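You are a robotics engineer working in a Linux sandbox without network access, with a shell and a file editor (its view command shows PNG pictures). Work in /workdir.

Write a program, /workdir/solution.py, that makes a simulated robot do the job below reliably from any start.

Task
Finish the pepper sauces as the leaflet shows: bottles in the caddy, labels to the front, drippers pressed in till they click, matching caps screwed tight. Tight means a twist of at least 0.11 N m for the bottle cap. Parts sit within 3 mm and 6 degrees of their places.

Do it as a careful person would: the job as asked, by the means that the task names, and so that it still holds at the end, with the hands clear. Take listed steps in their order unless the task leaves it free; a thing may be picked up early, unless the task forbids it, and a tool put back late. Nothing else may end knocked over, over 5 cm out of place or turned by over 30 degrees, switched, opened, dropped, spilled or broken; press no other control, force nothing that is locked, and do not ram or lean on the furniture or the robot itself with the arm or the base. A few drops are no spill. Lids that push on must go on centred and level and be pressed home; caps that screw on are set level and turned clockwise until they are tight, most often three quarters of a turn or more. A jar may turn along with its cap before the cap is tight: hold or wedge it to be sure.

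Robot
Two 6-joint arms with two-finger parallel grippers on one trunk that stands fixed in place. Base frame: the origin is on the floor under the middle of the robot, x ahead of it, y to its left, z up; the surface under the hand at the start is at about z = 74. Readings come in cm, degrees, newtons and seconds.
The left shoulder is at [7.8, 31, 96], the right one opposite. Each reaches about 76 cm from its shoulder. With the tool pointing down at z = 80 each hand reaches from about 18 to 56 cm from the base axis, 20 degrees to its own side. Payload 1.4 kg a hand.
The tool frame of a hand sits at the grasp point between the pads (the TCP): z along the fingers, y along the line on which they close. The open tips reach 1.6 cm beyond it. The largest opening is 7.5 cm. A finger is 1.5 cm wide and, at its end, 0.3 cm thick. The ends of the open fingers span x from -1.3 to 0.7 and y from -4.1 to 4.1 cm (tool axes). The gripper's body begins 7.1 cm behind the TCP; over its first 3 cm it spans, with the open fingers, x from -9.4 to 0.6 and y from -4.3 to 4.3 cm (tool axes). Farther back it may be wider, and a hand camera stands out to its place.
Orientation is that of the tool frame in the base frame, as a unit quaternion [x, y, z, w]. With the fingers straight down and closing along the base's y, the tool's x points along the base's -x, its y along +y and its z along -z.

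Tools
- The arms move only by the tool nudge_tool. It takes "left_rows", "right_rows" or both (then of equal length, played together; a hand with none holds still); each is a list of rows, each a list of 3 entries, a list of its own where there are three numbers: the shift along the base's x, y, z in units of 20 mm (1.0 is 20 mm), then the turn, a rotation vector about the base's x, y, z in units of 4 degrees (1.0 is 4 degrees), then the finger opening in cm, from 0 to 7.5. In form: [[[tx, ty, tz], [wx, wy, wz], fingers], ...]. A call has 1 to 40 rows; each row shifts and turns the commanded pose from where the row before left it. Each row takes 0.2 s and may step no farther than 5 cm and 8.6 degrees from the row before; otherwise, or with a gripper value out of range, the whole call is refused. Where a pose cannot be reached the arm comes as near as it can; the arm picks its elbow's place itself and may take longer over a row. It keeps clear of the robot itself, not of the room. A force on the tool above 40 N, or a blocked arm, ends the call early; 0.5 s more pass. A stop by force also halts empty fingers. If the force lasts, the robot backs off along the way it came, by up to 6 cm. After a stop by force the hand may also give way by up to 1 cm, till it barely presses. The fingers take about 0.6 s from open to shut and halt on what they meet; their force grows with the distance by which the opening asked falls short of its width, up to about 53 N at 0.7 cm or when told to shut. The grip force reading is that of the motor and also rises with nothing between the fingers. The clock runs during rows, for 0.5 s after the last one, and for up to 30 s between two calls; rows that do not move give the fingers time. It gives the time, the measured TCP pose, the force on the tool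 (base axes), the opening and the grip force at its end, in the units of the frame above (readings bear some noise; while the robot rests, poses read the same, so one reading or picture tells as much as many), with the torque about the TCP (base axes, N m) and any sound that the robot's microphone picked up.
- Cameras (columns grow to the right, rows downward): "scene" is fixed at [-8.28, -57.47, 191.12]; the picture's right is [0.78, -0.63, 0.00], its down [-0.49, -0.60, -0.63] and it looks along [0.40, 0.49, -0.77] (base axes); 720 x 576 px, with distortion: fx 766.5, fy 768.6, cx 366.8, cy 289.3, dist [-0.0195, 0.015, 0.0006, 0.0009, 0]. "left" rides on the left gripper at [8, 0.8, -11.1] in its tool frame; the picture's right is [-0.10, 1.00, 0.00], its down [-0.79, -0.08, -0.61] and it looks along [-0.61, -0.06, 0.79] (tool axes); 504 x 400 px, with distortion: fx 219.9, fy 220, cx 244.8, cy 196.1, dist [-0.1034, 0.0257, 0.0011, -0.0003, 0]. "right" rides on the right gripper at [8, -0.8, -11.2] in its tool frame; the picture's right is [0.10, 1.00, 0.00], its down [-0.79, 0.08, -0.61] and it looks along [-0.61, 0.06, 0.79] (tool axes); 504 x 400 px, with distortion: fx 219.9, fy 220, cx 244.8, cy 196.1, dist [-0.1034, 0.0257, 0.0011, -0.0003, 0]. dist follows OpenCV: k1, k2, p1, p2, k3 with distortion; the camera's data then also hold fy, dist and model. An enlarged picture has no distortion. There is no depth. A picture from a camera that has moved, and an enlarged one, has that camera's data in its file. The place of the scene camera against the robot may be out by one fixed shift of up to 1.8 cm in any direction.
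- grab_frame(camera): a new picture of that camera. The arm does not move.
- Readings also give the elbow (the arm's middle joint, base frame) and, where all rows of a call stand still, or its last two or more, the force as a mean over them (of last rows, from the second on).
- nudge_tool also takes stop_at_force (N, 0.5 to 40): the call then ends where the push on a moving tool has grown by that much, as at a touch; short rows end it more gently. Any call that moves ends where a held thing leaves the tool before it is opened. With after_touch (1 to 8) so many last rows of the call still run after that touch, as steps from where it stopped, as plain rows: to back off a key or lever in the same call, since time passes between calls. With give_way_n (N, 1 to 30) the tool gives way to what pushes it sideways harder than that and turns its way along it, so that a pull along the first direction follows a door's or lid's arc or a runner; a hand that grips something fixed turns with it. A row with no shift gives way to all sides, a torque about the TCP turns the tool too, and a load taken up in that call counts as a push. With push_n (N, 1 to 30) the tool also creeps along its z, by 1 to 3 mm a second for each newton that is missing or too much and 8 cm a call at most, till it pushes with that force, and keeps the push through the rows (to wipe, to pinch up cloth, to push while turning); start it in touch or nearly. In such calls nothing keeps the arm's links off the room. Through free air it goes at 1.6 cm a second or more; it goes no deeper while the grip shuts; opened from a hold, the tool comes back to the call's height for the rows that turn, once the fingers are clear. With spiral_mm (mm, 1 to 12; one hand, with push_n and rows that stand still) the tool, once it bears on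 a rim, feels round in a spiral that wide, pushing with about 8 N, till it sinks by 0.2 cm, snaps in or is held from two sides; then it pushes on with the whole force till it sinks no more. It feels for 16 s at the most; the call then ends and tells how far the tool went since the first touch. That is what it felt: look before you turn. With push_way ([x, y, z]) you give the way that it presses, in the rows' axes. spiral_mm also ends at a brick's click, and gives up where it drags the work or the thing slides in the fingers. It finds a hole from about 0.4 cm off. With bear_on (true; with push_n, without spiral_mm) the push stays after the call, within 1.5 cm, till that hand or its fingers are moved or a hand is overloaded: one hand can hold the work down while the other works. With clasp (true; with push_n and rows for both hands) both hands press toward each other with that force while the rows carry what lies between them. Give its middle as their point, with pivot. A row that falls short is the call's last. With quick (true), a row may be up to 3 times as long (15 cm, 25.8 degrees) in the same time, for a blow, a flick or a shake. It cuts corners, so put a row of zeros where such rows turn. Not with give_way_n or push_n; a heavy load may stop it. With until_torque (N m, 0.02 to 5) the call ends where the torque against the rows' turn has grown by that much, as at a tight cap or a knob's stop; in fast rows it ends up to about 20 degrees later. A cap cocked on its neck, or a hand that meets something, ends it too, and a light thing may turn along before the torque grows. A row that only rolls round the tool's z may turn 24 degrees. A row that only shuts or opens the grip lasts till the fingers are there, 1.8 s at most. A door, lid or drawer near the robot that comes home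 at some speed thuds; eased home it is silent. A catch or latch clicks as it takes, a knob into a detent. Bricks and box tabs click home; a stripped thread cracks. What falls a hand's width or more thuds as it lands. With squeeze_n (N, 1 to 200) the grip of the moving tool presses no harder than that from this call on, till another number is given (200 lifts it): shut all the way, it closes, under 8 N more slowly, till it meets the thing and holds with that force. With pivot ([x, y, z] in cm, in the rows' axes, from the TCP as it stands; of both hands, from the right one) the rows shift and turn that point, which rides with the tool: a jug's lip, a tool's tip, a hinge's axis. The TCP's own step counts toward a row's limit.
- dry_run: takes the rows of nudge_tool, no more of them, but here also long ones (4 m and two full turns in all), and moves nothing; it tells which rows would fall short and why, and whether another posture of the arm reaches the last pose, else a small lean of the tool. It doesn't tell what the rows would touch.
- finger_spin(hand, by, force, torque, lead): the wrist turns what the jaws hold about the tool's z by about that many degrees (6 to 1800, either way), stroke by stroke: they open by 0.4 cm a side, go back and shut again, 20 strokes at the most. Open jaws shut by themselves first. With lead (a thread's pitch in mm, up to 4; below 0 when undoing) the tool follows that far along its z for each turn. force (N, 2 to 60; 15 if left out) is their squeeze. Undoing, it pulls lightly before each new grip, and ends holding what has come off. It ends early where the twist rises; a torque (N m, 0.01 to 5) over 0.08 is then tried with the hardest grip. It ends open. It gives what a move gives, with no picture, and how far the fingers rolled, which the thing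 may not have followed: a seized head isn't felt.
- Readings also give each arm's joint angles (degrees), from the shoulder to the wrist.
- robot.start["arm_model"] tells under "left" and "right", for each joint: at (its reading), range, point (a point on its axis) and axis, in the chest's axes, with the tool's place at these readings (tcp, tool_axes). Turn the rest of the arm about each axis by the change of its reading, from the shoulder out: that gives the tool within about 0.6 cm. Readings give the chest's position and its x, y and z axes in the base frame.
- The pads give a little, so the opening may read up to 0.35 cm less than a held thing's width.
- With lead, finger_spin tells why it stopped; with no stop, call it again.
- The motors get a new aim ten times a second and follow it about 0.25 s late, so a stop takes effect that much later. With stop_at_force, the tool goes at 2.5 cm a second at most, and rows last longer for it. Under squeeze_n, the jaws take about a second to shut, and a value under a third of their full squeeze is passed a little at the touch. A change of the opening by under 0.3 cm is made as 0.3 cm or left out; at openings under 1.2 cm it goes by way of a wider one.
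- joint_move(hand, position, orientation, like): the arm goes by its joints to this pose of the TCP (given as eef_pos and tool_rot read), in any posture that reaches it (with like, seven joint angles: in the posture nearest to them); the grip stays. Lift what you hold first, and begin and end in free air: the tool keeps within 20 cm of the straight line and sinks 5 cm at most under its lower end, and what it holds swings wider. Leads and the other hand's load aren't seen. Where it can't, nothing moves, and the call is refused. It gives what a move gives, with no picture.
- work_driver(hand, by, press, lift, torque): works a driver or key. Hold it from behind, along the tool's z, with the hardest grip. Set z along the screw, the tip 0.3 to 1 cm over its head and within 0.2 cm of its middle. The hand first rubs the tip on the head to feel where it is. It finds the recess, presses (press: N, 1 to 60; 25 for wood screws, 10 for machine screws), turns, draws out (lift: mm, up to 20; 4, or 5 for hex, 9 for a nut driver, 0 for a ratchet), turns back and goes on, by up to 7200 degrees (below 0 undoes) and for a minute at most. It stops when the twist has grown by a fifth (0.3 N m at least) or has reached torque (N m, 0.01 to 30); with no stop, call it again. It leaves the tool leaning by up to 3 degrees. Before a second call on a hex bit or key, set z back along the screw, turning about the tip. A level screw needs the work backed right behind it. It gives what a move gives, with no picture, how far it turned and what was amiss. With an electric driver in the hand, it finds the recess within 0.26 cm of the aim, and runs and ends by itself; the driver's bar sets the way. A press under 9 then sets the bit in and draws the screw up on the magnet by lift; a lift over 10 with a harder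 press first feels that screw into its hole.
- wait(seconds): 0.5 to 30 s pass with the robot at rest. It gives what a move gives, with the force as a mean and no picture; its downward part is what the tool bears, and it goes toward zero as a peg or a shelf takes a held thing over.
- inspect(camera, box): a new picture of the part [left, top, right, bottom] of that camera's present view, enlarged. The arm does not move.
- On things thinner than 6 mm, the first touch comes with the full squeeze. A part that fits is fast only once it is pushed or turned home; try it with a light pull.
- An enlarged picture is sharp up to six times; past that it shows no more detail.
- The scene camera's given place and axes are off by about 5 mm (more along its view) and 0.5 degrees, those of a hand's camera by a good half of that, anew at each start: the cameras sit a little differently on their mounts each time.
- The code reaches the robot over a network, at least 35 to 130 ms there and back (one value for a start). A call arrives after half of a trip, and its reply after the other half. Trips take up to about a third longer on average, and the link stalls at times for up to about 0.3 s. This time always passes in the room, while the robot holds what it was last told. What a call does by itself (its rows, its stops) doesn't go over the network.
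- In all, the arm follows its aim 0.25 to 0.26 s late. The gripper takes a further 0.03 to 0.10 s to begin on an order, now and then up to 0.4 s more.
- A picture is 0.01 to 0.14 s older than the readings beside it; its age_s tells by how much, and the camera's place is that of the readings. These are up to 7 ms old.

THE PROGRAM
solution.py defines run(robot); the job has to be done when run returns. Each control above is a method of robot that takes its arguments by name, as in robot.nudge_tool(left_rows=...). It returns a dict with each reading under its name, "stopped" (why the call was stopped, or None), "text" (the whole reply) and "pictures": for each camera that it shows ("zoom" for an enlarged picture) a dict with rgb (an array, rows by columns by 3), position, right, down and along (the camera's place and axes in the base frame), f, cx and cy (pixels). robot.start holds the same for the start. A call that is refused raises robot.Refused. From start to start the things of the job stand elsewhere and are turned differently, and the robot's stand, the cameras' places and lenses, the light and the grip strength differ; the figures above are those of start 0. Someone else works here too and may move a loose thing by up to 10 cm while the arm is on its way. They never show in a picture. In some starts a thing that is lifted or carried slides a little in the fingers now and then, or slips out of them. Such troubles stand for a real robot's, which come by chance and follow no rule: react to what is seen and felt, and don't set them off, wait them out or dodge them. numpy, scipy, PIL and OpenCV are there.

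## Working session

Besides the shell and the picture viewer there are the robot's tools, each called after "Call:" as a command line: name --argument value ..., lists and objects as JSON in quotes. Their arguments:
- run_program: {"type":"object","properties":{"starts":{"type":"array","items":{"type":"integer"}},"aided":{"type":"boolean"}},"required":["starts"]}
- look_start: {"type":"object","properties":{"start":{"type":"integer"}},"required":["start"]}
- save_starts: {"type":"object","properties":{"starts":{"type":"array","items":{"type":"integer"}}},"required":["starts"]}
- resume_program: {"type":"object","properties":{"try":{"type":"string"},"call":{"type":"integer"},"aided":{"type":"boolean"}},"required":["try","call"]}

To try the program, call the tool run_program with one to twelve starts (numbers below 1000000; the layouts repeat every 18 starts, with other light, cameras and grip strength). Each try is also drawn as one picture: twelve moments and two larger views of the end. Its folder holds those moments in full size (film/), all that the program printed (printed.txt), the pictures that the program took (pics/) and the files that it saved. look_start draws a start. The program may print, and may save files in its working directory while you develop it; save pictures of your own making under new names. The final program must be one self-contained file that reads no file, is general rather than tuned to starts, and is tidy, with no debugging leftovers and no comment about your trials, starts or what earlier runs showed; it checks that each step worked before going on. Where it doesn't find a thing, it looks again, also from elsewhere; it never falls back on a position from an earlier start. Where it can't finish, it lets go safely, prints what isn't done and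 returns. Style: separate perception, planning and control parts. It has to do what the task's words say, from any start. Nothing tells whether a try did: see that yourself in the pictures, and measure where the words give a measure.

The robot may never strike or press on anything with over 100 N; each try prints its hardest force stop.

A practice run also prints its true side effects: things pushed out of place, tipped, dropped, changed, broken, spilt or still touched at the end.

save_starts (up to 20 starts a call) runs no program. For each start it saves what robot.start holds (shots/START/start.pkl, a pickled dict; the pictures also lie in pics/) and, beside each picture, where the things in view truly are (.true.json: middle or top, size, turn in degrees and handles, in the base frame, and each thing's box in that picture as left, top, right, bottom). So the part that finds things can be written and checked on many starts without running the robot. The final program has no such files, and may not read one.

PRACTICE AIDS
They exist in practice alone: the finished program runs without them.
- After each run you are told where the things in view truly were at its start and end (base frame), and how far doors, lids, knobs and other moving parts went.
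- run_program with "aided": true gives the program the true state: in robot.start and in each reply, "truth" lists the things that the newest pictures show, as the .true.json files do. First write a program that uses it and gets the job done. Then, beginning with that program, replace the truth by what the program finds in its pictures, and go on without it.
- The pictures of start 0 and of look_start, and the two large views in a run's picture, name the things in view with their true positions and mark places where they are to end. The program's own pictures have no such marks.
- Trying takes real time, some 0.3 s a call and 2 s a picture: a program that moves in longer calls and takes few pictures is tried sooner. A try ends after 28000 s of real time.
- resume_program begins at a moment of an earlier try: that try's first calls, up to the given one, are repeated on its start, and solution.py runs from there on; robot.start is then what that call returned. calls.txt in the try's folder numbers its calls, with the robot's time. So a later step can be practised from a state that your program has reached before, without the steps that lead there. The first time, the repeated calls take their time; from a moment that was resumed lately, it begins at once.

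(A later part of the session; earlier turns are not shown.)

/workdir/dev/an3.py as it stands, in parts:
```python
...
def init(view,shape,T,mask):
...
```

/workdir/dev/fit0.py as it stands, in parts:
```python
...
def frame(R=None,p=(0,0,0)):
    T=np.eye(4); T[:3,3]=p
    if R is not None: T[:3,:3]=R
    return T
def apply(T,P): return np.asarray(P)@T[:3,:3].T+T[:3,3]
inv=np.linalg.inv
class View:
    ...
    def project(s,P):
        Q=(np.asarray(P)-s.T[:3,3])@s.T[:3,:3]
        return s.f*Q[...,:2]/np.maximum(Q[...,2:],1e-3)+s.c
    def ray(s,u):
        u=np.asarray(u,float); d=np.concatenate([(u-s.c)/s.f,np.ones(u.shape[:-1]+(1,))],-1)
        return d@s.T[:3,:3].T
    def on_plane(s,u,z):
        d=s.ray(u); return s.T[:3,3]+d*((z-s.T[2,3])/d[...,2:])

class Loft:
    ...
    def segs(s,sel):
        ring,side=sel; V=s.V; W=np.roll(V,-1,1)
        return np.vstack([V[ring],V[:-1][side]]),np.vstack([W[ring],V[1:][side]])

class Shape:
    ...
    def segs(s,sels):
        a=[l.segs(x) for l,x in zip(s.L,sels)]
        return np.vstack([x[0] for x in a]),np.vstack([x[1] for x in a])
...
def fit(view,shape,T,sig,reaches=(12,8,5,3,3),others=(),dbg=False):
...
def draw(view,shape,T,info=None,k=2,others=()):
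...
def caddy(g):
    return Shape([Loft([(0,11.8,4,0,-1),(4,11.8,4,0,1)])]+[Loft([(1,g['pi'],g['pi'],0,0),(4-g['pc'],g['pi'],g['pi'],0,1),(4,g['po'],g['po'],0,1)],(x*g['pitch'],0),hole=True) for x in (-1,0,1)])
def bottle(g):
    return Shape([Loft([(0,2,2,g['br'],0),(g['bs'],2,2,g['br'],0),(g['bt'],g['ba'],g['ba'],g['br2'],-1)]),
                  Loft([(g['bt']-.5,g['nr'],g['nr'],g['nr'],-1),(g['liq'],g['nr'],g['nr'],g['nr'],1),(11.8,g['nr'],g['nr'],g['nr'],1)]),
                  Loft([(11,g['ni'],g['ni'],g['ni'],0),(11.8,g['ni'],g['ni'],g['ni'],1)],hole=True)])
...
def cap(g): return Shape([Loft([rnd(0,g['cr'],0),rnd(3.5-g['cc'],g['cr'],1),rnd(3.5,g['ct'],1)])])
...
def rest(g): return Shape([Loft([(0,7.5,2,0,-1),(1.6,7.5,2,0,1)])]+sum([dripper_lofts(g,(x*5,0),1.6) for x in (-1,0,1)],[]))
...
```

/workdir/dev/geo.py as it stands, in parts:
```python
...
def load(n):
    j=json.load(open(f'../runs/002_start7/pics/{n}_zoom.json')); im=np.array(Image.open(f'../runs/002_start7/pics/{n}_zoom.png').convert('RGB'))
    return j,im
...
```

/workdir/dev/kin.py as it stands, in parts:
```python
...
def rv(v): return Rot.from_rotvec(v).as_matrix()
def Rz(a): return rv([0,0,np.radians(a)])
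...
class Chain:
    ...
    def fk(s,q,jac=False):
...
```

View /workdir/pics/z.png

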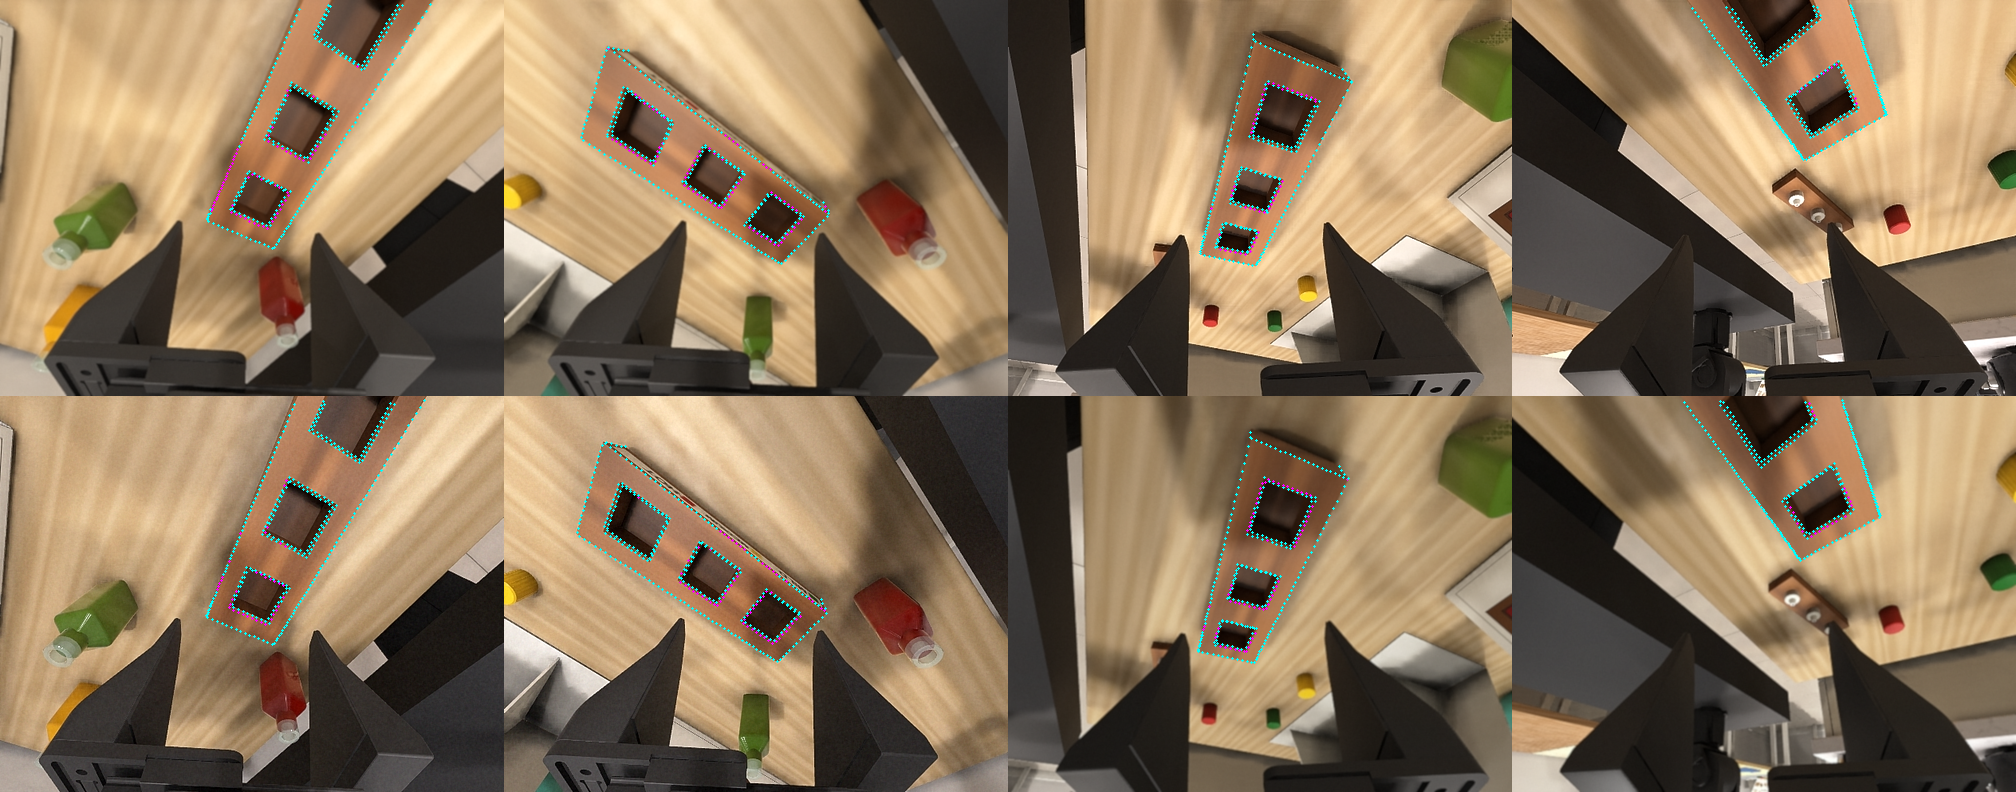

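```bash
cd /workdir/dev; cat > cal.py <<'EOF'
from fit0 import *
from kin import *
from an3 import init
import pickle,sys
from PIL import Image
def calib(items,maker,keys,G,iters=5,sig=[2,2,2,5,5,5]):
    G=dict(G)
    for it in range(iters):
        Hs=np.eye(len(keys))*1/0.3**2; bs=np.zeros(len(keys)); qs=[];infos=[]
        for item in items:
            v,T=item; sh=maker(G)
            T,q,info=fit(v,sh,T,sig,(6,4,3) if it<2 else (3,3)); item[1]=T; qs.append(q); infos.append(info)
            sels,i,t=info['idx']; n=info['n']; w=info['wt']
            def pts(g,T):
                A,B=maker(g).segs(sels); return v.project(apply(T,A[i]+t[:,None]*(B-A)[i]))
            u0=pts(G,T); res=((info['hit']-u0)*n).sum(1)
            Jg=np.array([((pts({**G,k:G[k]+1e-3},T)-u0)*n).sum(1)/1e-3 for k in keys]).T
            Jp=np.array([((pts(G,T@frame(rv(e[3:]),e[:3]))-u0)*n).sum(1)/1e-4 for e in np.eye(6)*1e-4]).T
            sw=np.sqrt(w)[:,None]; Jg=Jg*sw; Jp=Jp*sw; r=res*sw[:,0]
            Pj=np.linalg.solve(Jp.T@Jp+np.diag([.1,.1,.1,100,100,100]),Jp.T)
            Jg=Jg-Jp@(Pj@Jg); r=r-Jp@(Pj@r)
            Hs+=Jg.T@Jg; bs+=Jg.T@r
        x=np.linalg.solve(Hs,bs)
        for k,d in zip(keys,x): G[k]+=d
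        print({k:round(G[k],3) for k in keys},np.round(np.mean(qs),3))
    print(np.round(qs,2))
    return G,infos
if __name__=='__main__':
    data=pickle.load(open('cad.pkl','rb'))
    items=[[View(pickle.load(open(f'../runs/{r}/{s}{k}.pkl','rb'))['pic']),T] for r,s,k,T,q in data if q>0.8]
    G2,_=calib(items[::2],caddy,['pi','po','pc','pitch'],G)
    ims=[]
    def ld(n): return View(pickle.load(open(f'../runs/005_start16/{n}.pkl','rb'))['pic'])
    items=[]
    for k in range(6):
        v=ld(f'b{k}'); L=v.log; T=init(v,bottle(G),frame(Rz(-161),[43.4,32.8,74]),(L[...,0]-L[...,2])>0.9)
        T,q,_=fit(v,bottle(G),T,[2,2,2,5,5,5],(16,12,8,5,3)); items.append([v,T]); items.append([ld(f'n{k}'),T])
    for a,b in zip(items[::2],items[1::2]): b[1]=fit(b[0],bottle(G),a[1],[.2,.2,.2,.5,.5,.5],(10,6,4))[0]
    G2,inf=calib(items,bottle,['br','bs','bt','ba','br2','nr','liq','ni'],G,8)
    ims+=[draw(v,bottle(G2),T,i,1) for (v,T),i in zip(items,inf)][:8]
    items=[]
    for k in range(3):
        v=ld(f'dw{k}'); L=v.log; T=init(v,rest(G),frame(Rz(-75),[28.2,-25,74]),(L[...,0]-L[...,1])>0.25)
        T,q,_=fit(v,rest(G),T,[2,2,2,5,5,5],(16,12,8,5,3)); items.append([v,T]); v=ld(f'd{k}'); items.append([v,fit(v,rest(G),T,[.2,.2,.2,.5,.5,.5],(10,6,4))[0]])
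    G2,inf=calib(items,rest,['dr','dh','d1','d2','dt','d3'],G,8)
    ims+=[draw(v,rest(G2),T,i,1) for (v,T),i in zip(items,inf)][:2]
    items=[]
    for k in range(3):
        v=ld(f'cw{k}'); L=v.log; T=init(v,cap(G),frame(Rz(-75),[38,-32.9,74]),(L[...,0]-L[...,1])>0.7)
        T,q,_=fit(v,cap(G),T,[2,2,2,5,5,5],(16,12,8,5,3)); v=ld(f'c{k}'); items.append([v,fit(v,cap(G),T,[2,2,2,5,5,5],(10,6,4))[0]])
    G2,inf=calib(items,cap,['cr','cc','ct'],G,8)
    ims+=[draw(v,cap(G2),T,i,1) for (v,T),i in zip(items,inf)][:2]
    Image.fromarray(np.vstack([np.hstack(ims[i:i+4]) for i in (0,4,8)])).save('../pics/z.png')
EOF
time python3 cal.py
```

```text
{'pi': np.float64(2.076), 'po': np.float64(2.267), 'pc': np.float64(0.236), 'pitch': np.float64(7.552)} 0.875
{'pi': np.float64(2.074), 'po': np.float64(2.262), 'pc': np.float64(0.232), 'pitch': np.float64(7.536)} 0.88
{'pi': np.float64(2.074), 'po': np.float64(2.26), 'pc': np.float64(0.231), 'pitch': np.float64(7.532)} 0.88
{'pi': np.float64(2.074), 'po': np.float64(2.259), 'pc': np.float64(0.23), 'pitch': np.float64(7.53)} 0.879
{'pi': np.float64(2.074), 'po': np.float64(2.259), 'pc': np.float64(0.231), 'pitch': np.float64(7.53)} 0.879
[0.84 0.85 0.89 0.84 0.88 0.9  0.84 0.94 0.94 0.89 0.92 0.8  0.83 0.9
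 0.93 0.96 0.81 0.86 0.9 ]
{'br': np.float64(0.389), 'bs': np.float64(7.879), 'bt': np.float64(9.472), 'ba': np.float64(0.855), 'br2': np.float64(0.222), 'nr': np.float64(1.107), 'liq': np.float64(10.484), 'ni': np.float64(0.648)} 0.712
{'br': np.float64(0.392), 'bs': np.float64(7.865), 'bt': np.float64(9.441), 'ba': np.float64(0.857), 'br2': np.float64(0.145), 'nr': np.float64(1.114), 'liq': np.float64(10.468), 'ni': np.float64(0.648)} 0.721
{'br': np.float64(0.393), 'bs': np.float64(7.85), 'bt': np.float64(9.427), 'ba': np.float64(0.85), 'br2': np.float64(0.095), 'nr': np.float64(1.121), 'liq': np.float64(10.458), 'ni': np.float64(0.649)} 0.753
{'br': np.float64(0.395), 'bs': np.float64(7.834), 'bt': np.float64(9.442), 'ba': np.float64(0.828), 'br2': np.float64(0.069), 'nr': np.float64(1.127), 'liq': np.float64(10.451), 'ni': np.float64(0.651)} 0.76
{'br': np.float64(0.403), 'bs': np.float64(7.825), 'bt': np.float64(9.463), 'ba': np.float64(0.806), 'br2': np.float64(0.073), 'nr': np.float64(1.131), 'liq': np.float64(10.446), 'ni': np.float64(0.653)} 0.77
{'br': np.float64(0.421), 'bs': np.float64(7.809), 'bt': np.float64(9.479), 'ba': np.float64(0.794), 'br2': np.float64(0.136), 'nr': np.float64(1.131), 'liq': np.float64(10.443), 'ni': np.float64(0.653)} 0.789
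{'br': np.float64(0.438), 'bs': np.float64(7.798), 'bt': np.float64(9.496), 'ba': np.float64(0.783), 'br2': np.float64(0.181), 'nr': np.float64(1.131), 'liq': np.float64(10.442), 'ni': np.float64(0.653)} 0.793
{'br': np.float64(0.452), 'bs': np.float64(7.796), 'bt': np.float64(9.478), 'ba': np.float64(0.789), 'br2': np.float64(0.167), 'nr': np.float64(1.132), 'liq': np.float64(10.442), 'ni': np.float64(0.653)} 0.802
[0.79 0.78 0.76 0.72 0.84 0.82 0.82 0.67 0.87 0.8  0.87 0.88]
{'dr': np.float64(0.996), 'dh': np.float64(0.926), 'd1': np.float64(0.475), 'd2': np.float64(0.301), 'dt': np.float64(1.712), 'd3': np.float64(0.115)} 0.883
{'dr': np.float64(0.994), 'dh': np.float64(0.919), 'd1': np.float64(0.474), 'd2': np.float64(0.306), 'dt': np.float64(1.714), 'd3': np.float64(0.114)} 0.923
{'dr': np.float64(0.994), 'dh': np.float64(0.917), 'd1': np.float64(0.473), 'd2': np.float64(0.308), 'dt': np.float64(1.715), 'd3': np.float64(0.113)} 0.922
{'dr': np.float64(0.994), 'dh': np.float64(0.917), 'd1': np.float64(0.473), 'd2': np.float64(0.308), 'dt': np.float64(1.715), 'd3': np.float64(0.113)} 0.922
{'dr': np.float64(0.994), 'dh': np.float64(0.917), 'd1': np.float64(0.472), 'd2': np.float64(0.308), 'dt': np.float64(1.715), 'd3': np.float64(0.113)} 0.923
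{'dr': np.float64(0.994), 'dh': np.float64(0.917), 'd1': np.float64(0.472), 'd2': np.float64(0.308), 'dt': np.float64(1.715), 'd3': np.float64(0.113)} 0.922
{'dr': np.float64(0.994), 'dh': np.float64(0.917), 'd1': np.float64(0.471), 'd2': np.float64(0.308), 'dt': np.float64(1.715), 'd3': np.float64(0.113)} 0.922
{'dr': np.float64(0.994), 'dh': np.float64(0.917), 'd1': np.float64(0.471), 'd2': np.float64(0.308), 'dt': np.float64(1.715), 'd3': np.float64(0.113)} 0.922
[0.92 0.91 0.93 0.89 0.93 0.95]
{'cr': np.float64(1.488), 'cc': np.float64(0.165), 'ct': np.float64(1.347)} 0.929
{'cr': np.float64(1.493), 'cc': np.float64(0.167), 'ct': np.float64(1.35)} 0.955
{'cr': np.float64(1.494), 'cc': np.float64(0.167), 'ct': np.float64(1.351)} 0.958
{'cr': np.float64(1.493), 'cc': np.float64(0.168), 'ct': np.float64(1.35)} 0.957
{'cr': np.float64(1.495), 'cc': np.float64(0.168), 'ct': np.float64(1.351)} 0.958
{'cr': np.float64(1.493), 'cc': np.float64(0.168), 'ct': np.float64(1.35)} 0.956
{'cr': np.float64(1.494), 'cc': np.float64(0.168), 'ct': np.float64(1.351)} 0.959
{'cr': np.float64(1.494), 'cc': np.float64(0.168), 'ct': np.float64(1.35)} 0.958
[0.98 0.97 0.92]
real	0m8.383s
user	0m8.237s
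sys	0m0.216s
```

View /workdir/pics/z.png

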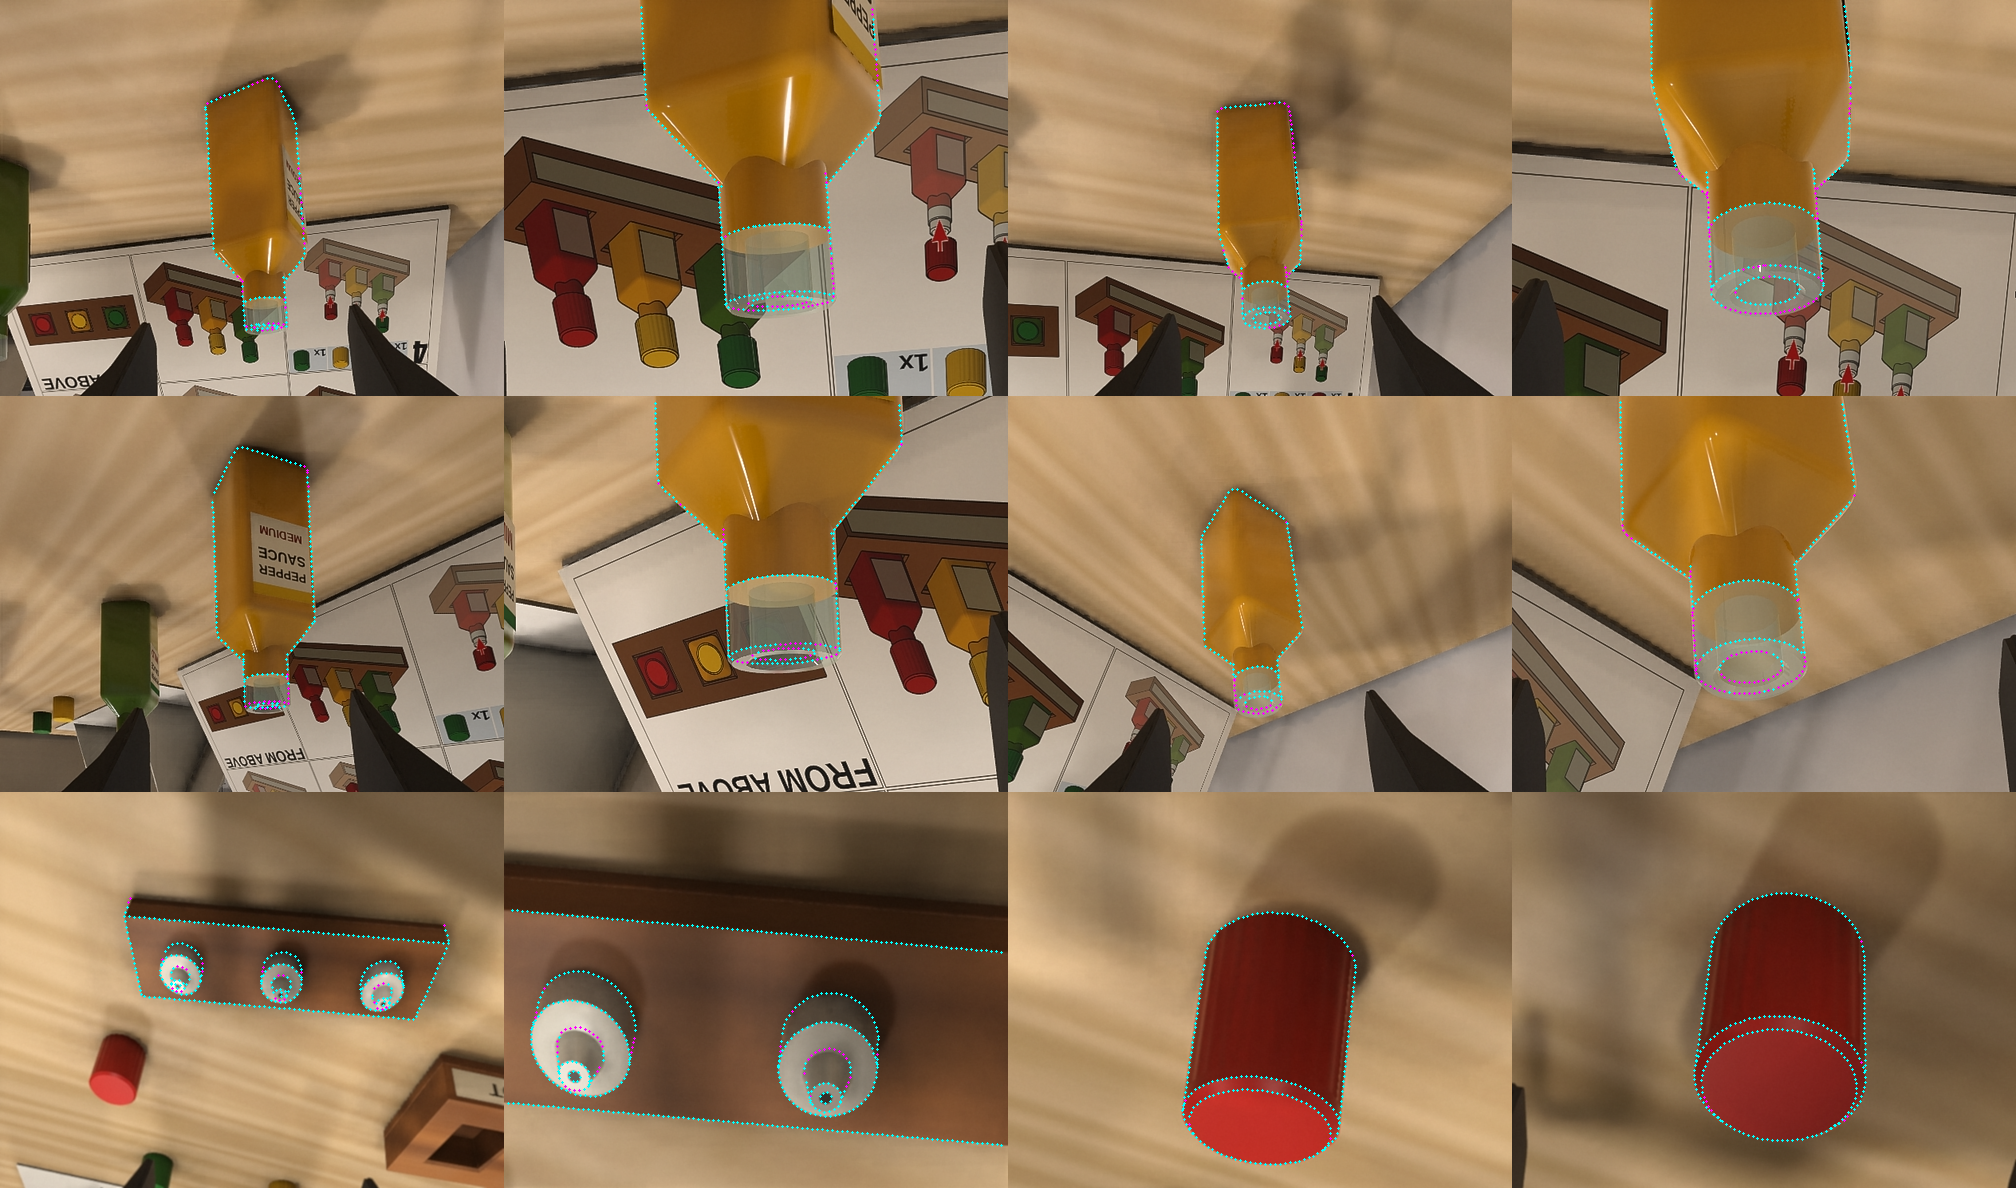

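```bash
cd /workdir/dev; cat > an4.py <<'EOF'
from fit0 import *
from kin import *
import pickle
G.update(pitch=7.52,po=2.26,pi=2.07,pc=.23)
data=pickle.load(open('cad.pkl','rb'))
np.set_printoptions(precision=2,suppress=True,linewidth=200)
for run in ['004_start16','004_start34']:
  st=pickle.load(open(f'../runs/{run}/start.pkl','rb'))
  for side in ['right','left']:
    ch=Chain(st['arm_model'][side],np.array(st['chest position']))
    A=[];y=[]
    for r,s,k,T,q in data:
        if r!=run or s!=side: continue
        d=pickle.load(open(f'../runs/{r}/{s}{k}.pkl','rb')); v=View(d['pic'])
        T,q,info=fit(v,caddy(G),T,[2,2,2,5,5,5],(8,6,4,3,3,2))
        if q<0.78: continue
        E=frame(Rz(-83),[32.9,-1.3,74])@inv(T)
        qq=np.array(d['read'][side+'_joint angles'])[[0,1,3,4,5,6]]
        p,R,J,_=ch.fk(qq,True)
        y.append(np.r_[apply(E,p)-p,np.degrees(Rot.from_matrix(E[:3,:3]).as_rotvec())])
        J=J.copy(); J[:3]*=np.pi/180
        Z=np.zeros((3,3))
        A.append(np.hstack([J,np.eye(6),np.block([[R,Z],[Z,R]])]))
    A=np.array(A);y=np.array(y)
    W=np.array([10,10,10,3,3,3.])
    print(run,side,len(y),'mean',y.mean(0),'std',y.std(0))
    for nm,cols in [('joint',range(6)),('joint+toolp',list(range(6))+[12,13,14]),('world',range(6,12)),('world+tool',range(6,18)),('joint+tool',list(range(6))+list(range(12,18))),('all',range(18))]:
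        cols=list(cols); M=(A[:,:,cols]*W[None,:,None]).reshape(-1,len(cols)); b=(y*W).ravel()
        x=np.linalg.solve(M.T@M+np.eye(len(cols))*0.3,M.T@b)
        print('  ',nm,'rms',np.sqrt(((y-A[:,:,cols]@x)**2).mean(0)),x)
EOF
python3 an4.py
```

```text
004_start16 right 10 mean [ 0.83 -0.67 -0.29 -3.45 -1.03  3.23] std [0.3  0.24 0.14 0.44 0.71 0.65]
   joint rms [0.24 0.19 0.15 0.33 0.59 0.32] [-0.18  1.81 -2.21  2.2   2.45 -4.01]
   joint+toolp rms [0.23 0.16 0.17 0.31 0.58 0.32] [-0.04  1.99 -1.26  1.12  2.47 -3.87 -0.13 -0.11 -0.53]
   world rms [0.3  0.24 0.14 0.44 0.71 0.65] [ 0.83 -0.67 -0.29 -3.44 -1.03  3.22]
   world+tool rms [0.24 0.1  0.13 0.24 0.49 0.53] [ 0.58 -0.4  -0.72 -3.17 -0.24  0.51  0.01 -0.45 -0.45  0.33 -0.14 -2.91]
   joint+tool rms [0.23 0.16 0.16 0.35 0.58 0.33] [-0.04  1.87 -1.14  1.01  2.5  -1.94 -0.12 -0.25 -0.51 -0.07  0.15 -1.92]
   all rms [0.11 0.12 0.07 0.22 0.54 0.36] [-1.09 -0.03  1.48  0.41  1.95 -2.16  0.18  1.09  0.1  -0.69 -0.13  0.53 -0.02 -0.26 -0.3  -0.11 -0.27 -2.13]
004_start16 left 14 mean [ 0.3   0.69 -0.99  1.38  1.72 -1.28] std [0.22 0.19 0.12 0.48 0.69 0.3 ]
   joint rms [0.3  0.18 0.1  0.28 0.7  0.31] [-1.02  1.67 -0.38  0.95 -0.69 -2.13]
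   joint+toolp rms [0.2  0.15 0.09 0.29 0.71 0.29] [-1.1   1.23  0.83  0.26 -0.71 -2.26 -0.38 -0.1  -0.15]
   world rms [0.22 0.19 0.12 0.48 0.69 0.3 ] [ 0.3   0.69 -0.98  1.38  1.72 -1.28]
   world+tool rms [0.14 0.13 0.15 0.42 0.68 0.31] [ 0.16  0.83 -1.18  1.26  1.88 -0.62 -0.32  0.   -0.12 -0.1   0.    0.72]
   joint+tool rms [0.2  0.15 0.09 0.29 0.67 0.27] [-1.04  1.38  0.6   0.5  -0.5  -1.11 -0.38 -0.03 -0.16  0.31 -0.21  1.11]
   all rms [0.14 0.09 0.07 0.29 0.55 0.28] [ 1.05  1.11  0.85  1.38 -0.57 -0.21  1.46  0.69 -0.21 -0.85 -0.7   0.21 -0.46  0.03 -0.3  -0.25 -0.07  0.21]
004_start34 right 13 mean [ 0.67 -0.57 -0.42 -3.41 -0.95  3.33] std [0.3  0.25 0.15 0.48 0.51 0.84]
   joint rms [0.28 0.25 0.15 0.44 0.47 0.71] [ 0.14  1.93 -2.04  1.91  2.59 -3.61]
   joint+toolp rms [0.28 0.21 0.16 0.43 0.46 0.7 ] [ 0.2   2.23 -1.37  0.98  2.58 -3.56 -0.02 -0.03 -0.51]
   world rms [0.3  0.25 0.15 0.48 0.51 0.84] [ 0.67 -0.57 -0.42 -3.4  -0.95  3.33]
   world+tool rms [0.28 0.19 0.13 0.44 0.42 0.78] [ 0.56 -0.31 -0.63 -3.   -0.68  2.03  0.11 -0.32 -0.23  0.35  0.23 -1.41]
   joint+tool rms [0.28 0.21 0.15 0.44 0.44 0.7 ] [ 0.26  2.07 -1.23  0.83  2.76 -1.76 -0.01 -0.16 -0.47 -0.23  0.22 -1.74]
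   all rms [0.25 0.16 0.09 0.4  0.38 0.71] [ 0.18  0.84  2.63 -1.06  1.9  -1.19  0.79  0.51  1.44 -0.23 -1.01  1.13  0.09 -0.23  0.11 -0.01  0.06 -1.18]
004_start34 left 9 mean [ 0.21  0.49 -1.13  1.61  2.11 -1.2 ] std [0.13 0.22 0.12 0.56 0.7  0.82]
   joint rms [0.23 0.24 0.13 0.42 0.46 0.8 ] [-0.81  2.29 -1.1   1.46 -0.81 -1.82]
   joint+toolp rms [0.15 0.2  0.12 0.43 0.45 0.79] [-0.91  2.25  1.06 -0.56 -0.87 -1.99 -0.5  -0.12 -0.82]
   world rms [0.13 0.22 0.12 0.56 0.7  0.82] [ 0.21  0.49 -1.13  1.6   2.1  -1.2 ]
   world+tool rms [0.11 0.2  0.14 0.39 0.57 0.81] [ 0.16  0.56 -1.41  1.34  2.18  1.03 -0.21 -0.02 -0.22  0.43  0.39  2.24]
   joint+tool rms [0.15 0.2  0.11 0.32 0.47 0.79] [-0.87  2.05  1.16 -0.65 -0.69 -0.97 -0.46 -0.05 -0.73  0.28  0.28  0.97]
   all rms [0.13 0.16 0.08 0.31 0.46 0.78] [ 0.95  0.83  1.93  0.14 -1.06 -0.65  1.47  0.52 -0.22 -0.07 -0.5   1.21 -0.4   0.04 -0.49  0.02  0.31  0.65]
```

```bash
cd /workdir/dev; cat > col.py <<'EOF'
from fit0 import *
import pickle,json
from PIL import Image
S=700
img=np.full((S,S*2,3),255,np.uint8)
np.set_printoptions(precision=2,suppress=True,linewidth=200)
def chroma(rgb):
    L=np.log(rgb.astype('f4')+8); return np.stack([L[...,0]-L[...,1],L[...,1]-L[...,2],L.mean(-1)],-1)
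for s in range(18):
    d=pickle.load(open(f'../shots/{s}/start.pkl','rb'))
    out=[]
    for cam in ['scene','left','right']:
        pic=d['pictures'][cam]; C=chroma(cv2.GaussianBlur(pic['rgb'],(0,0),0.8))
        v=View(pic)
        g=np.stack(np.meshgrid(np.arange(30,60,1.),np.arange(-40,40,1.),[74.]),-1).reshape(-1,3)
        u=v.project(g).astype(int); ok=(u[:,0]>=0)&(u[:,1]>=0)&(u[:,0]<C.shape[1])&(u[:,1]<C.shape[0]); c=C[u[ok,1],u[ok,0]]
        c=c[(c[:,1]>0.15)&(c[:,2]>4.3)&(c[:,0]>0)&(c[:,0]<0.35)]
        w=np.median(c,0); out.append(w)
        for th in json.load(open(f'../shots/{s}/pics/000_{cam}.true.json'))['things']:
            if 'box' not in th or th['name'] not in ('sauce caddy','pepper sauce bottle','bottle cap','dripper','dripper rest'): continue
            l,t,r,b=np.maximum(th['box'],0); P=C[t:b,l:r].reshape(-1,3)-w; col=pic['rgb'][t:b,l:r].reshape(-1,3)
            k=np.random.rand(len(P))<0.3
            for p,cc in zip(P[k],col[k]):
                x,y=int(250+p[0]*220),int(450-p[1]*220)
                if 0<=x<S and 0<=y<S: img[y,x]=cc
                x,y=int(S+250+p[0]*220),int(150-p[2]*200)
                if S<=x<2*S and 0<=y<S: img[y,x]=cc
    print(s,np.array(out).ravel())
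for k in np.arange(-1,2.1,.5):
    cv2.line(img,(int(250+k*220),0),(int(250+k*220),S),(200,200,255)); cv2.line(img,(0,int(450-k*220)),(S,int(450-k*220)),(200,200,255))
    cv2.line(img,(int(S+250+k*220),0),(int(S+250+k*220),S),(200,200,255))
Image.fromarray(img).save('../pics/z.png')
EOF
python3 col.py
```

```text
0 [0.15 0.25 5.2  0.16 0.25 5.22 0.13 0.25 5.32]
1 [0.17 0.29 5.16 0.13 0.22 5.24 0.19 0.29 5.16]
2 [0.13 0.22 5.   0.09 0.2  5.03 0.12 0.22 4.99]
3 [0.14 0.28 5.16 0.1  0.24 5.15 0.14 0.26 5.13]
4 [0.16 0.29 5.01 0.15 0.24 5.14 0.19 0.3  5.05]
5 [0.21 0.32 5.25 0.16 0.28 5.31 0.18 0.33 5.15]
6 [0.13 0.18 4.98 0.11 0.17 5.12 0.12 0.21 5.03]
7 [0.19 0.33 5.04 0.17 0.3  5.17 0.16 0.32 5.06]
8 [0.13 0.26 5.11 0.12 0.23 5.18 0.11 0.23 5.19]
9 [0.12 0.23 5.05 0.1  0.2  5.14 0.14 0.23 5.18]
10 [0.2  0.33 5.09 0.17 0.29 5.08 0.19 0.32 4.99]
11 [0.14 0.29 5.01 0.17 0.3  5.12 0.14 0.3  5.05]
12 [0.1  0.19 5.09 0.14 0.21 5.09 0.16 0.23 5.11]
13 [0.13 0.2  5.2  0.12 0.19 5.25 0.12 0.21 5.13]
14 [0.16 0.28 5.11 0.21 0.32 5.18 0.12 0.26 5.38]
15 [0.09 0.27 5.12 0.13 0.25 5.14 0.11 0.25 5.26]
16 [0.16 0.29 5.01 0.19 0.3  5.14 0.18 0.31 5.08]
17 [0.17 0.25 5.19 0.12 0.22 5.33 0.16 0.26 5.3 ]
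```

View /workdir/pics/z.png

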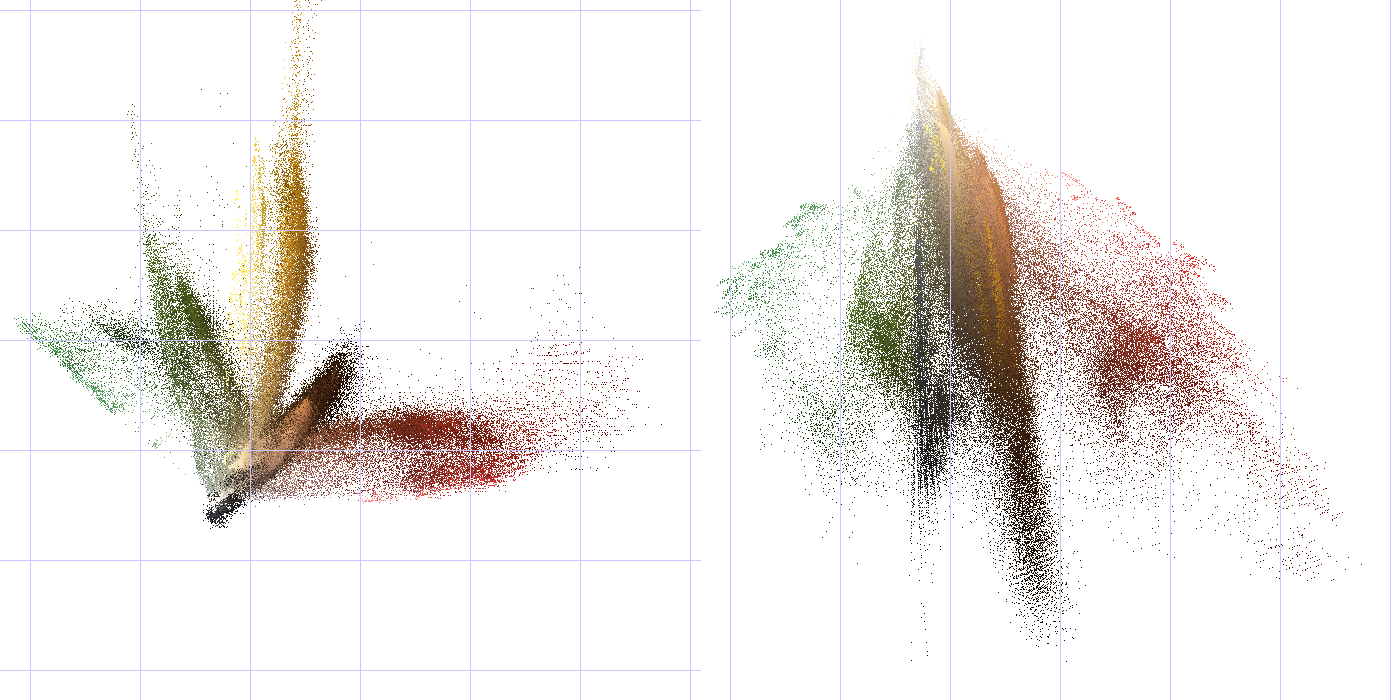

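```bash
cd /workdir/dev; cat > fing.py <<'EOF'
from fit0 import *
import pickle
from PIL import Image
def tool_view(d,side,pic):
    v=View(pic); Tt=frame(Rot.from_quat(d[side+'_tool_rot']).as_matrix(),d[side+'_eef_pos']); v.T=inv(Tt)@v.T; return v
def rect(v,x=0.7,s=45):
    y,z=np.meshgrid(np.arange(-7.5,7.5,1/s),np.arange(3,-9,-1/s))
    u=v.project(np.stack([np.full_like(y,x),y,z],-1)).astype('f4')
    return cv2.remap(v.rgb,u[...,0],u[...,1],cv2.INTER_LINEAR)
def grid(im,s=45):
    im=(255*(im/255.)**0.6).astype(np.uint8)
    for k in range(-7,8): cv2.line(im,(int((k+7.5)*s),0),(int((k+7.5)*s),im.shape[0]),(0,0,255) if k else (255,0,0),1)
    for k in range(-8,3): cv2.line(im,(0,int((3-k)*s)),(im.shape[1],int((3-k)*s)),(0,0,255) if k else (255,0,0),1)
    return im
ims=[]
for side in ['left','right']:
    acc=[]
    for s in range(18):
        d=pickle.load(open(f'../shots/{s}/start.pkl','rb')); v=tool_view(d,side,d['pictures'][side]); acc.append(rect(v))
        if s<3: print(side,v.T.round(3)[:3].ravel())
    ims.append(grid(np.median(acc,0)))
d=pickle.load(open('../runs/003_start16/a4.pkl','rb')); ims.append(grid(rect(tool_view(d['read'],'right',d['pic']))))
d=pickle.load(open('../runs/004_start34/right1.pkl','rb')); ims.append(grid(rect(tool_view(d['read'],'right',d['pic']))))
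d=pickle.load(open('../runs/003_start16/a3z.pkl','rb')); print(d['read']['right_grip_width']); ims.append(grid(rect(tool_view(d['read'],'right',d['pic']))))
d=pickle.load(open('../runs/003_start16/a4z.pkl','rb')); ims.append(grid(rect(tool_view(d['read'],'right',d['pic']))))
Image.fromarray(np.vstack([np.hstack(ims[:3]),np.hstack(ims[3:])])).save('../pics/z.png')
EOF
python3 fing.py
```

```text
left [ -0.096  -0.788  -0.609   8.034   0.995  -0.076  -0.059   0.699  -0.
  -0.611   0.791 -11.113]
left [ -0.096  -0.786  -0.611   7.921   0.995  -0.076  -0.058   0.71   -0.
  -0.613   0.79  -11.116]
left [ -0.097  -0.786  -0.611   8.013   0.995  -0.077  -0.06    0.697   0.
  -0.614   0.79  -11.102]
right [ 9.9000e-02 -7.8700e-01 -6.0900e-01  8.0100e+00  9.9500e-01  7.8000e-02
  6.1000e-02 -7.2200e-01 -1.0000e-03 -6.1200e-01  7.9100e-01 -1.1214e+01]
right [ 9.8000e-02 -7.8600e-01 -6.1000e-01  8.0270e+00  9.9500e-01  7.7000e-02
  6.1000e-02 -7.9200e-01 -1.0000e-03 -6.1300e-01  7.9000e-01 -1.1211e+01]
right [ 9.8000e-02 -7.8600e-01 -6.1100e-01  8.0050e+00  9.9500e-01  7.7000e-02
  6.1000e-02 -7.0300e-01 -1.0000e-03 -6.1400e-01  7.8900e-01 -1.1157e+01]
2.62
```

View /workdir/pics/z.png

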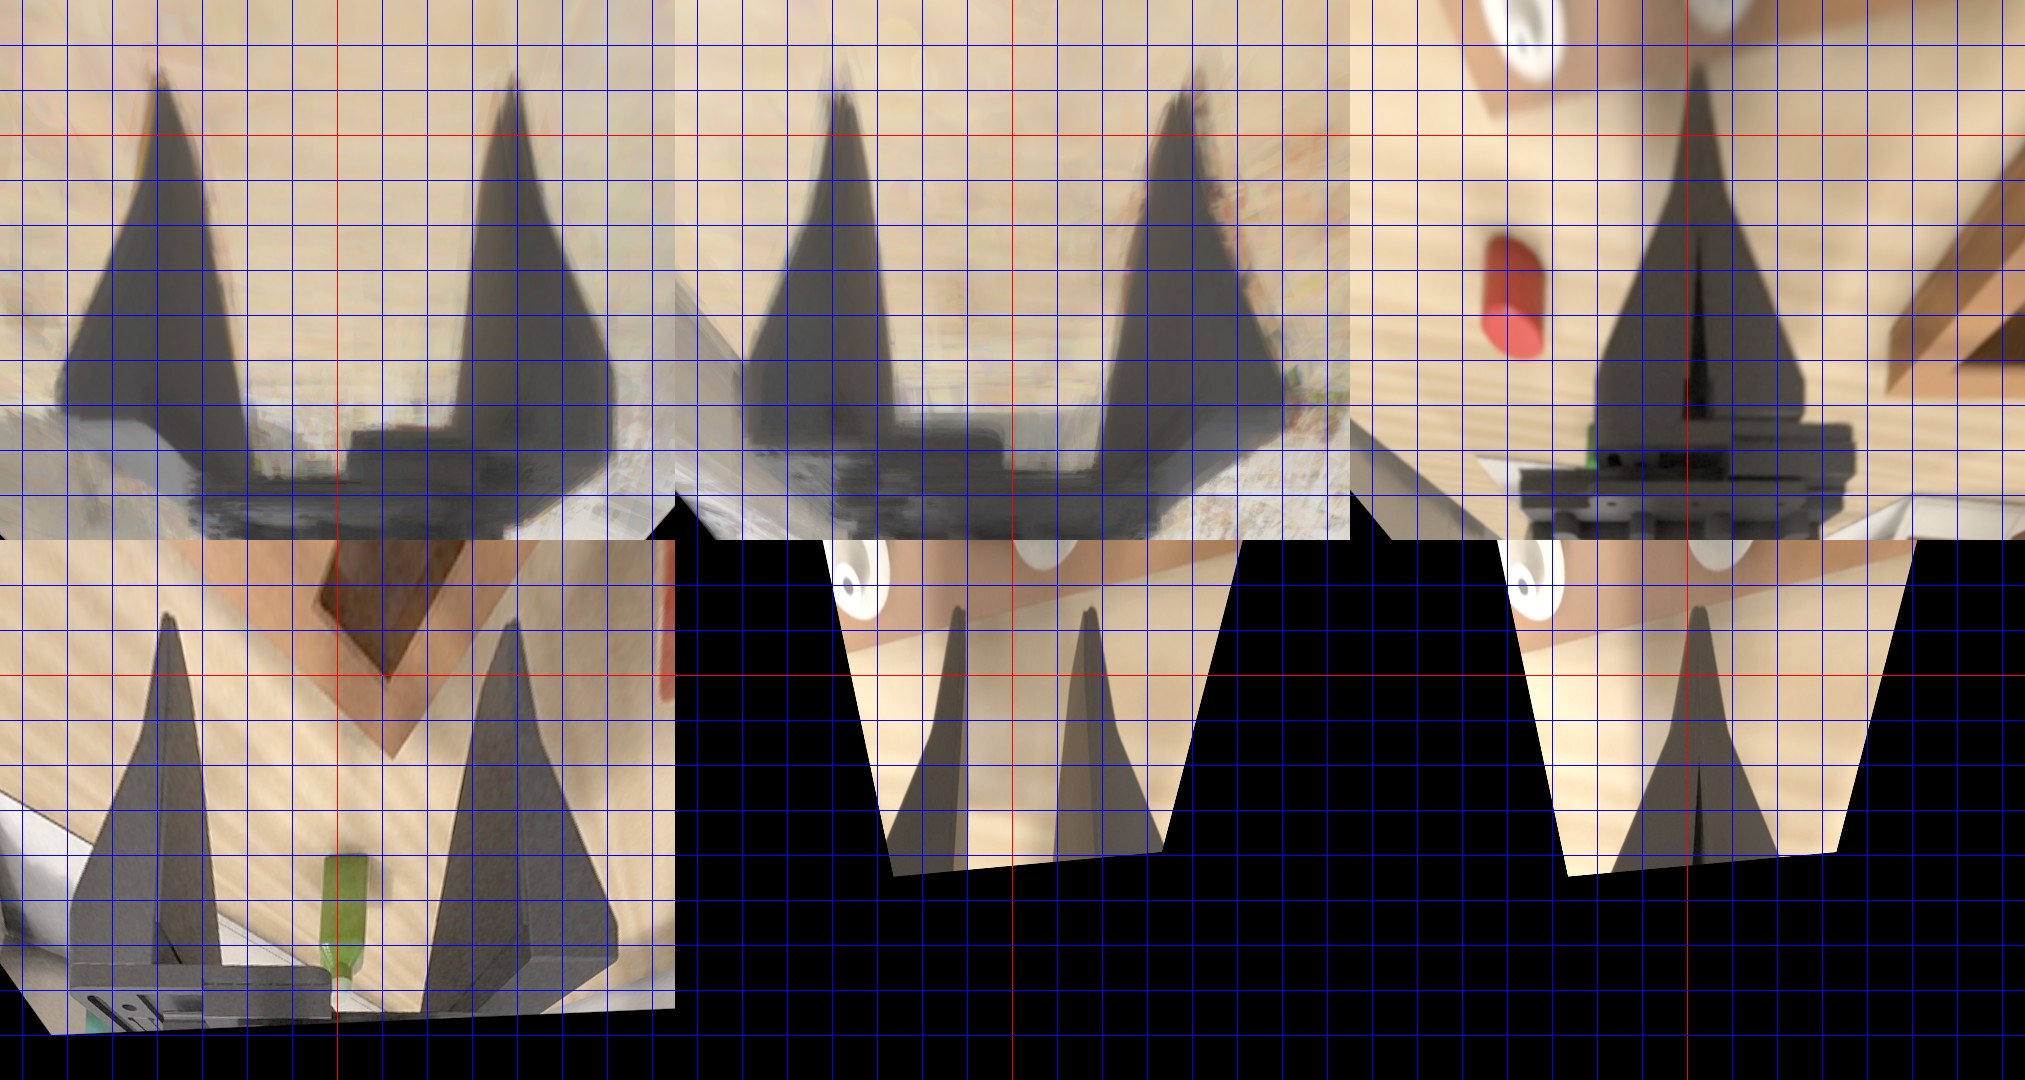

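```bash
cd /workdir/dev; cat > plat.py <<'EOF'
from fit0 import *
import pickle
def v(s): return View(pickle.load(open(f'../shots/{s}/start.pkl','rb'))['pictures']['scene'])
def tri(obs):
    A=np.zeros((3,3));b=np.zeros(3)
    for s,u in obs:
        w=v(s);d=w.ray(np.array(u,float));d/=np.linalg.norm(d);M=np.eye(3)-np.outer(d,d);A+=M;b+=M@w.T[:3,3]
    return np.linalg.solve(A,b).round(1)
print('front-left',tri([(1,(854-720,163)),(2,(1585-1440,231)),(5,(1585-1440,763-576)),(7,(967-720,147)),(17,(1635-1440,740-576)),(0,(111,254))]))
print('front-right',tri([(3,(518,1103-576)),(4,(1135-720,1130-576)),(9,(415,1130-576))]))
print('rear-left',tri([(1,(733-720,205)),(2,(1511-1440,275)),(5,(1471-1440,830-576)),(17,(1491-1440,779-576))]))
for s,u in [(0,(153,217)),(1,(927-720,166)),(5,(1652-1440,742-576)),(10,(857-720,790-576)),(17,(1665-1440,738-576)),(6,(110,460)),(14,(1700-1440,548)),(12,(97,528))]:
    print(s,'table near-left corner',v(s).on_plane(np.array(u,float),74).round(1))
for s,u in [(8,(2160-1440-2,1)),(8,(2060-1440,557)),(3,(560,1075-576)),(13,(1275-720,362)),(1,(1165-720,570))]:
    print(s,'table near-right',v(s).on_plane(np.array(u,float),74).round(1))
EOF
python3 plat.py
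```

```text
front-left [15.  45.4 84.8]
front-right [  4.  -43.8 102.2]
rear-left [-9.2 46.9 82.9]
0 table near-left corner [29.2 61.  74. ]
1 table near-left corner [29.3 47.6 74. ]
5 table near-left corner [30.  47.7 74. ]
10 table near-left corner [20.1 54.2 74. ]
17 table near-left corner [25.4 53.9 74. ]
6 table near-left corner [17.2 57.7 74. ]
14 table near-left corner [27.8 62.  74. ]
12 table near-left corner [19.1 49.3 74. ]
8 table near-right [263.   12.4  74. ]
8 table near-right [ 33.  -53.1  74. ]
3 table near-right [ 32.9 -40.   74. ]
13 table near-right [ 19.8 -47.2  74. ]
1 table near-right [ 32.2 -50.   74. ]
```

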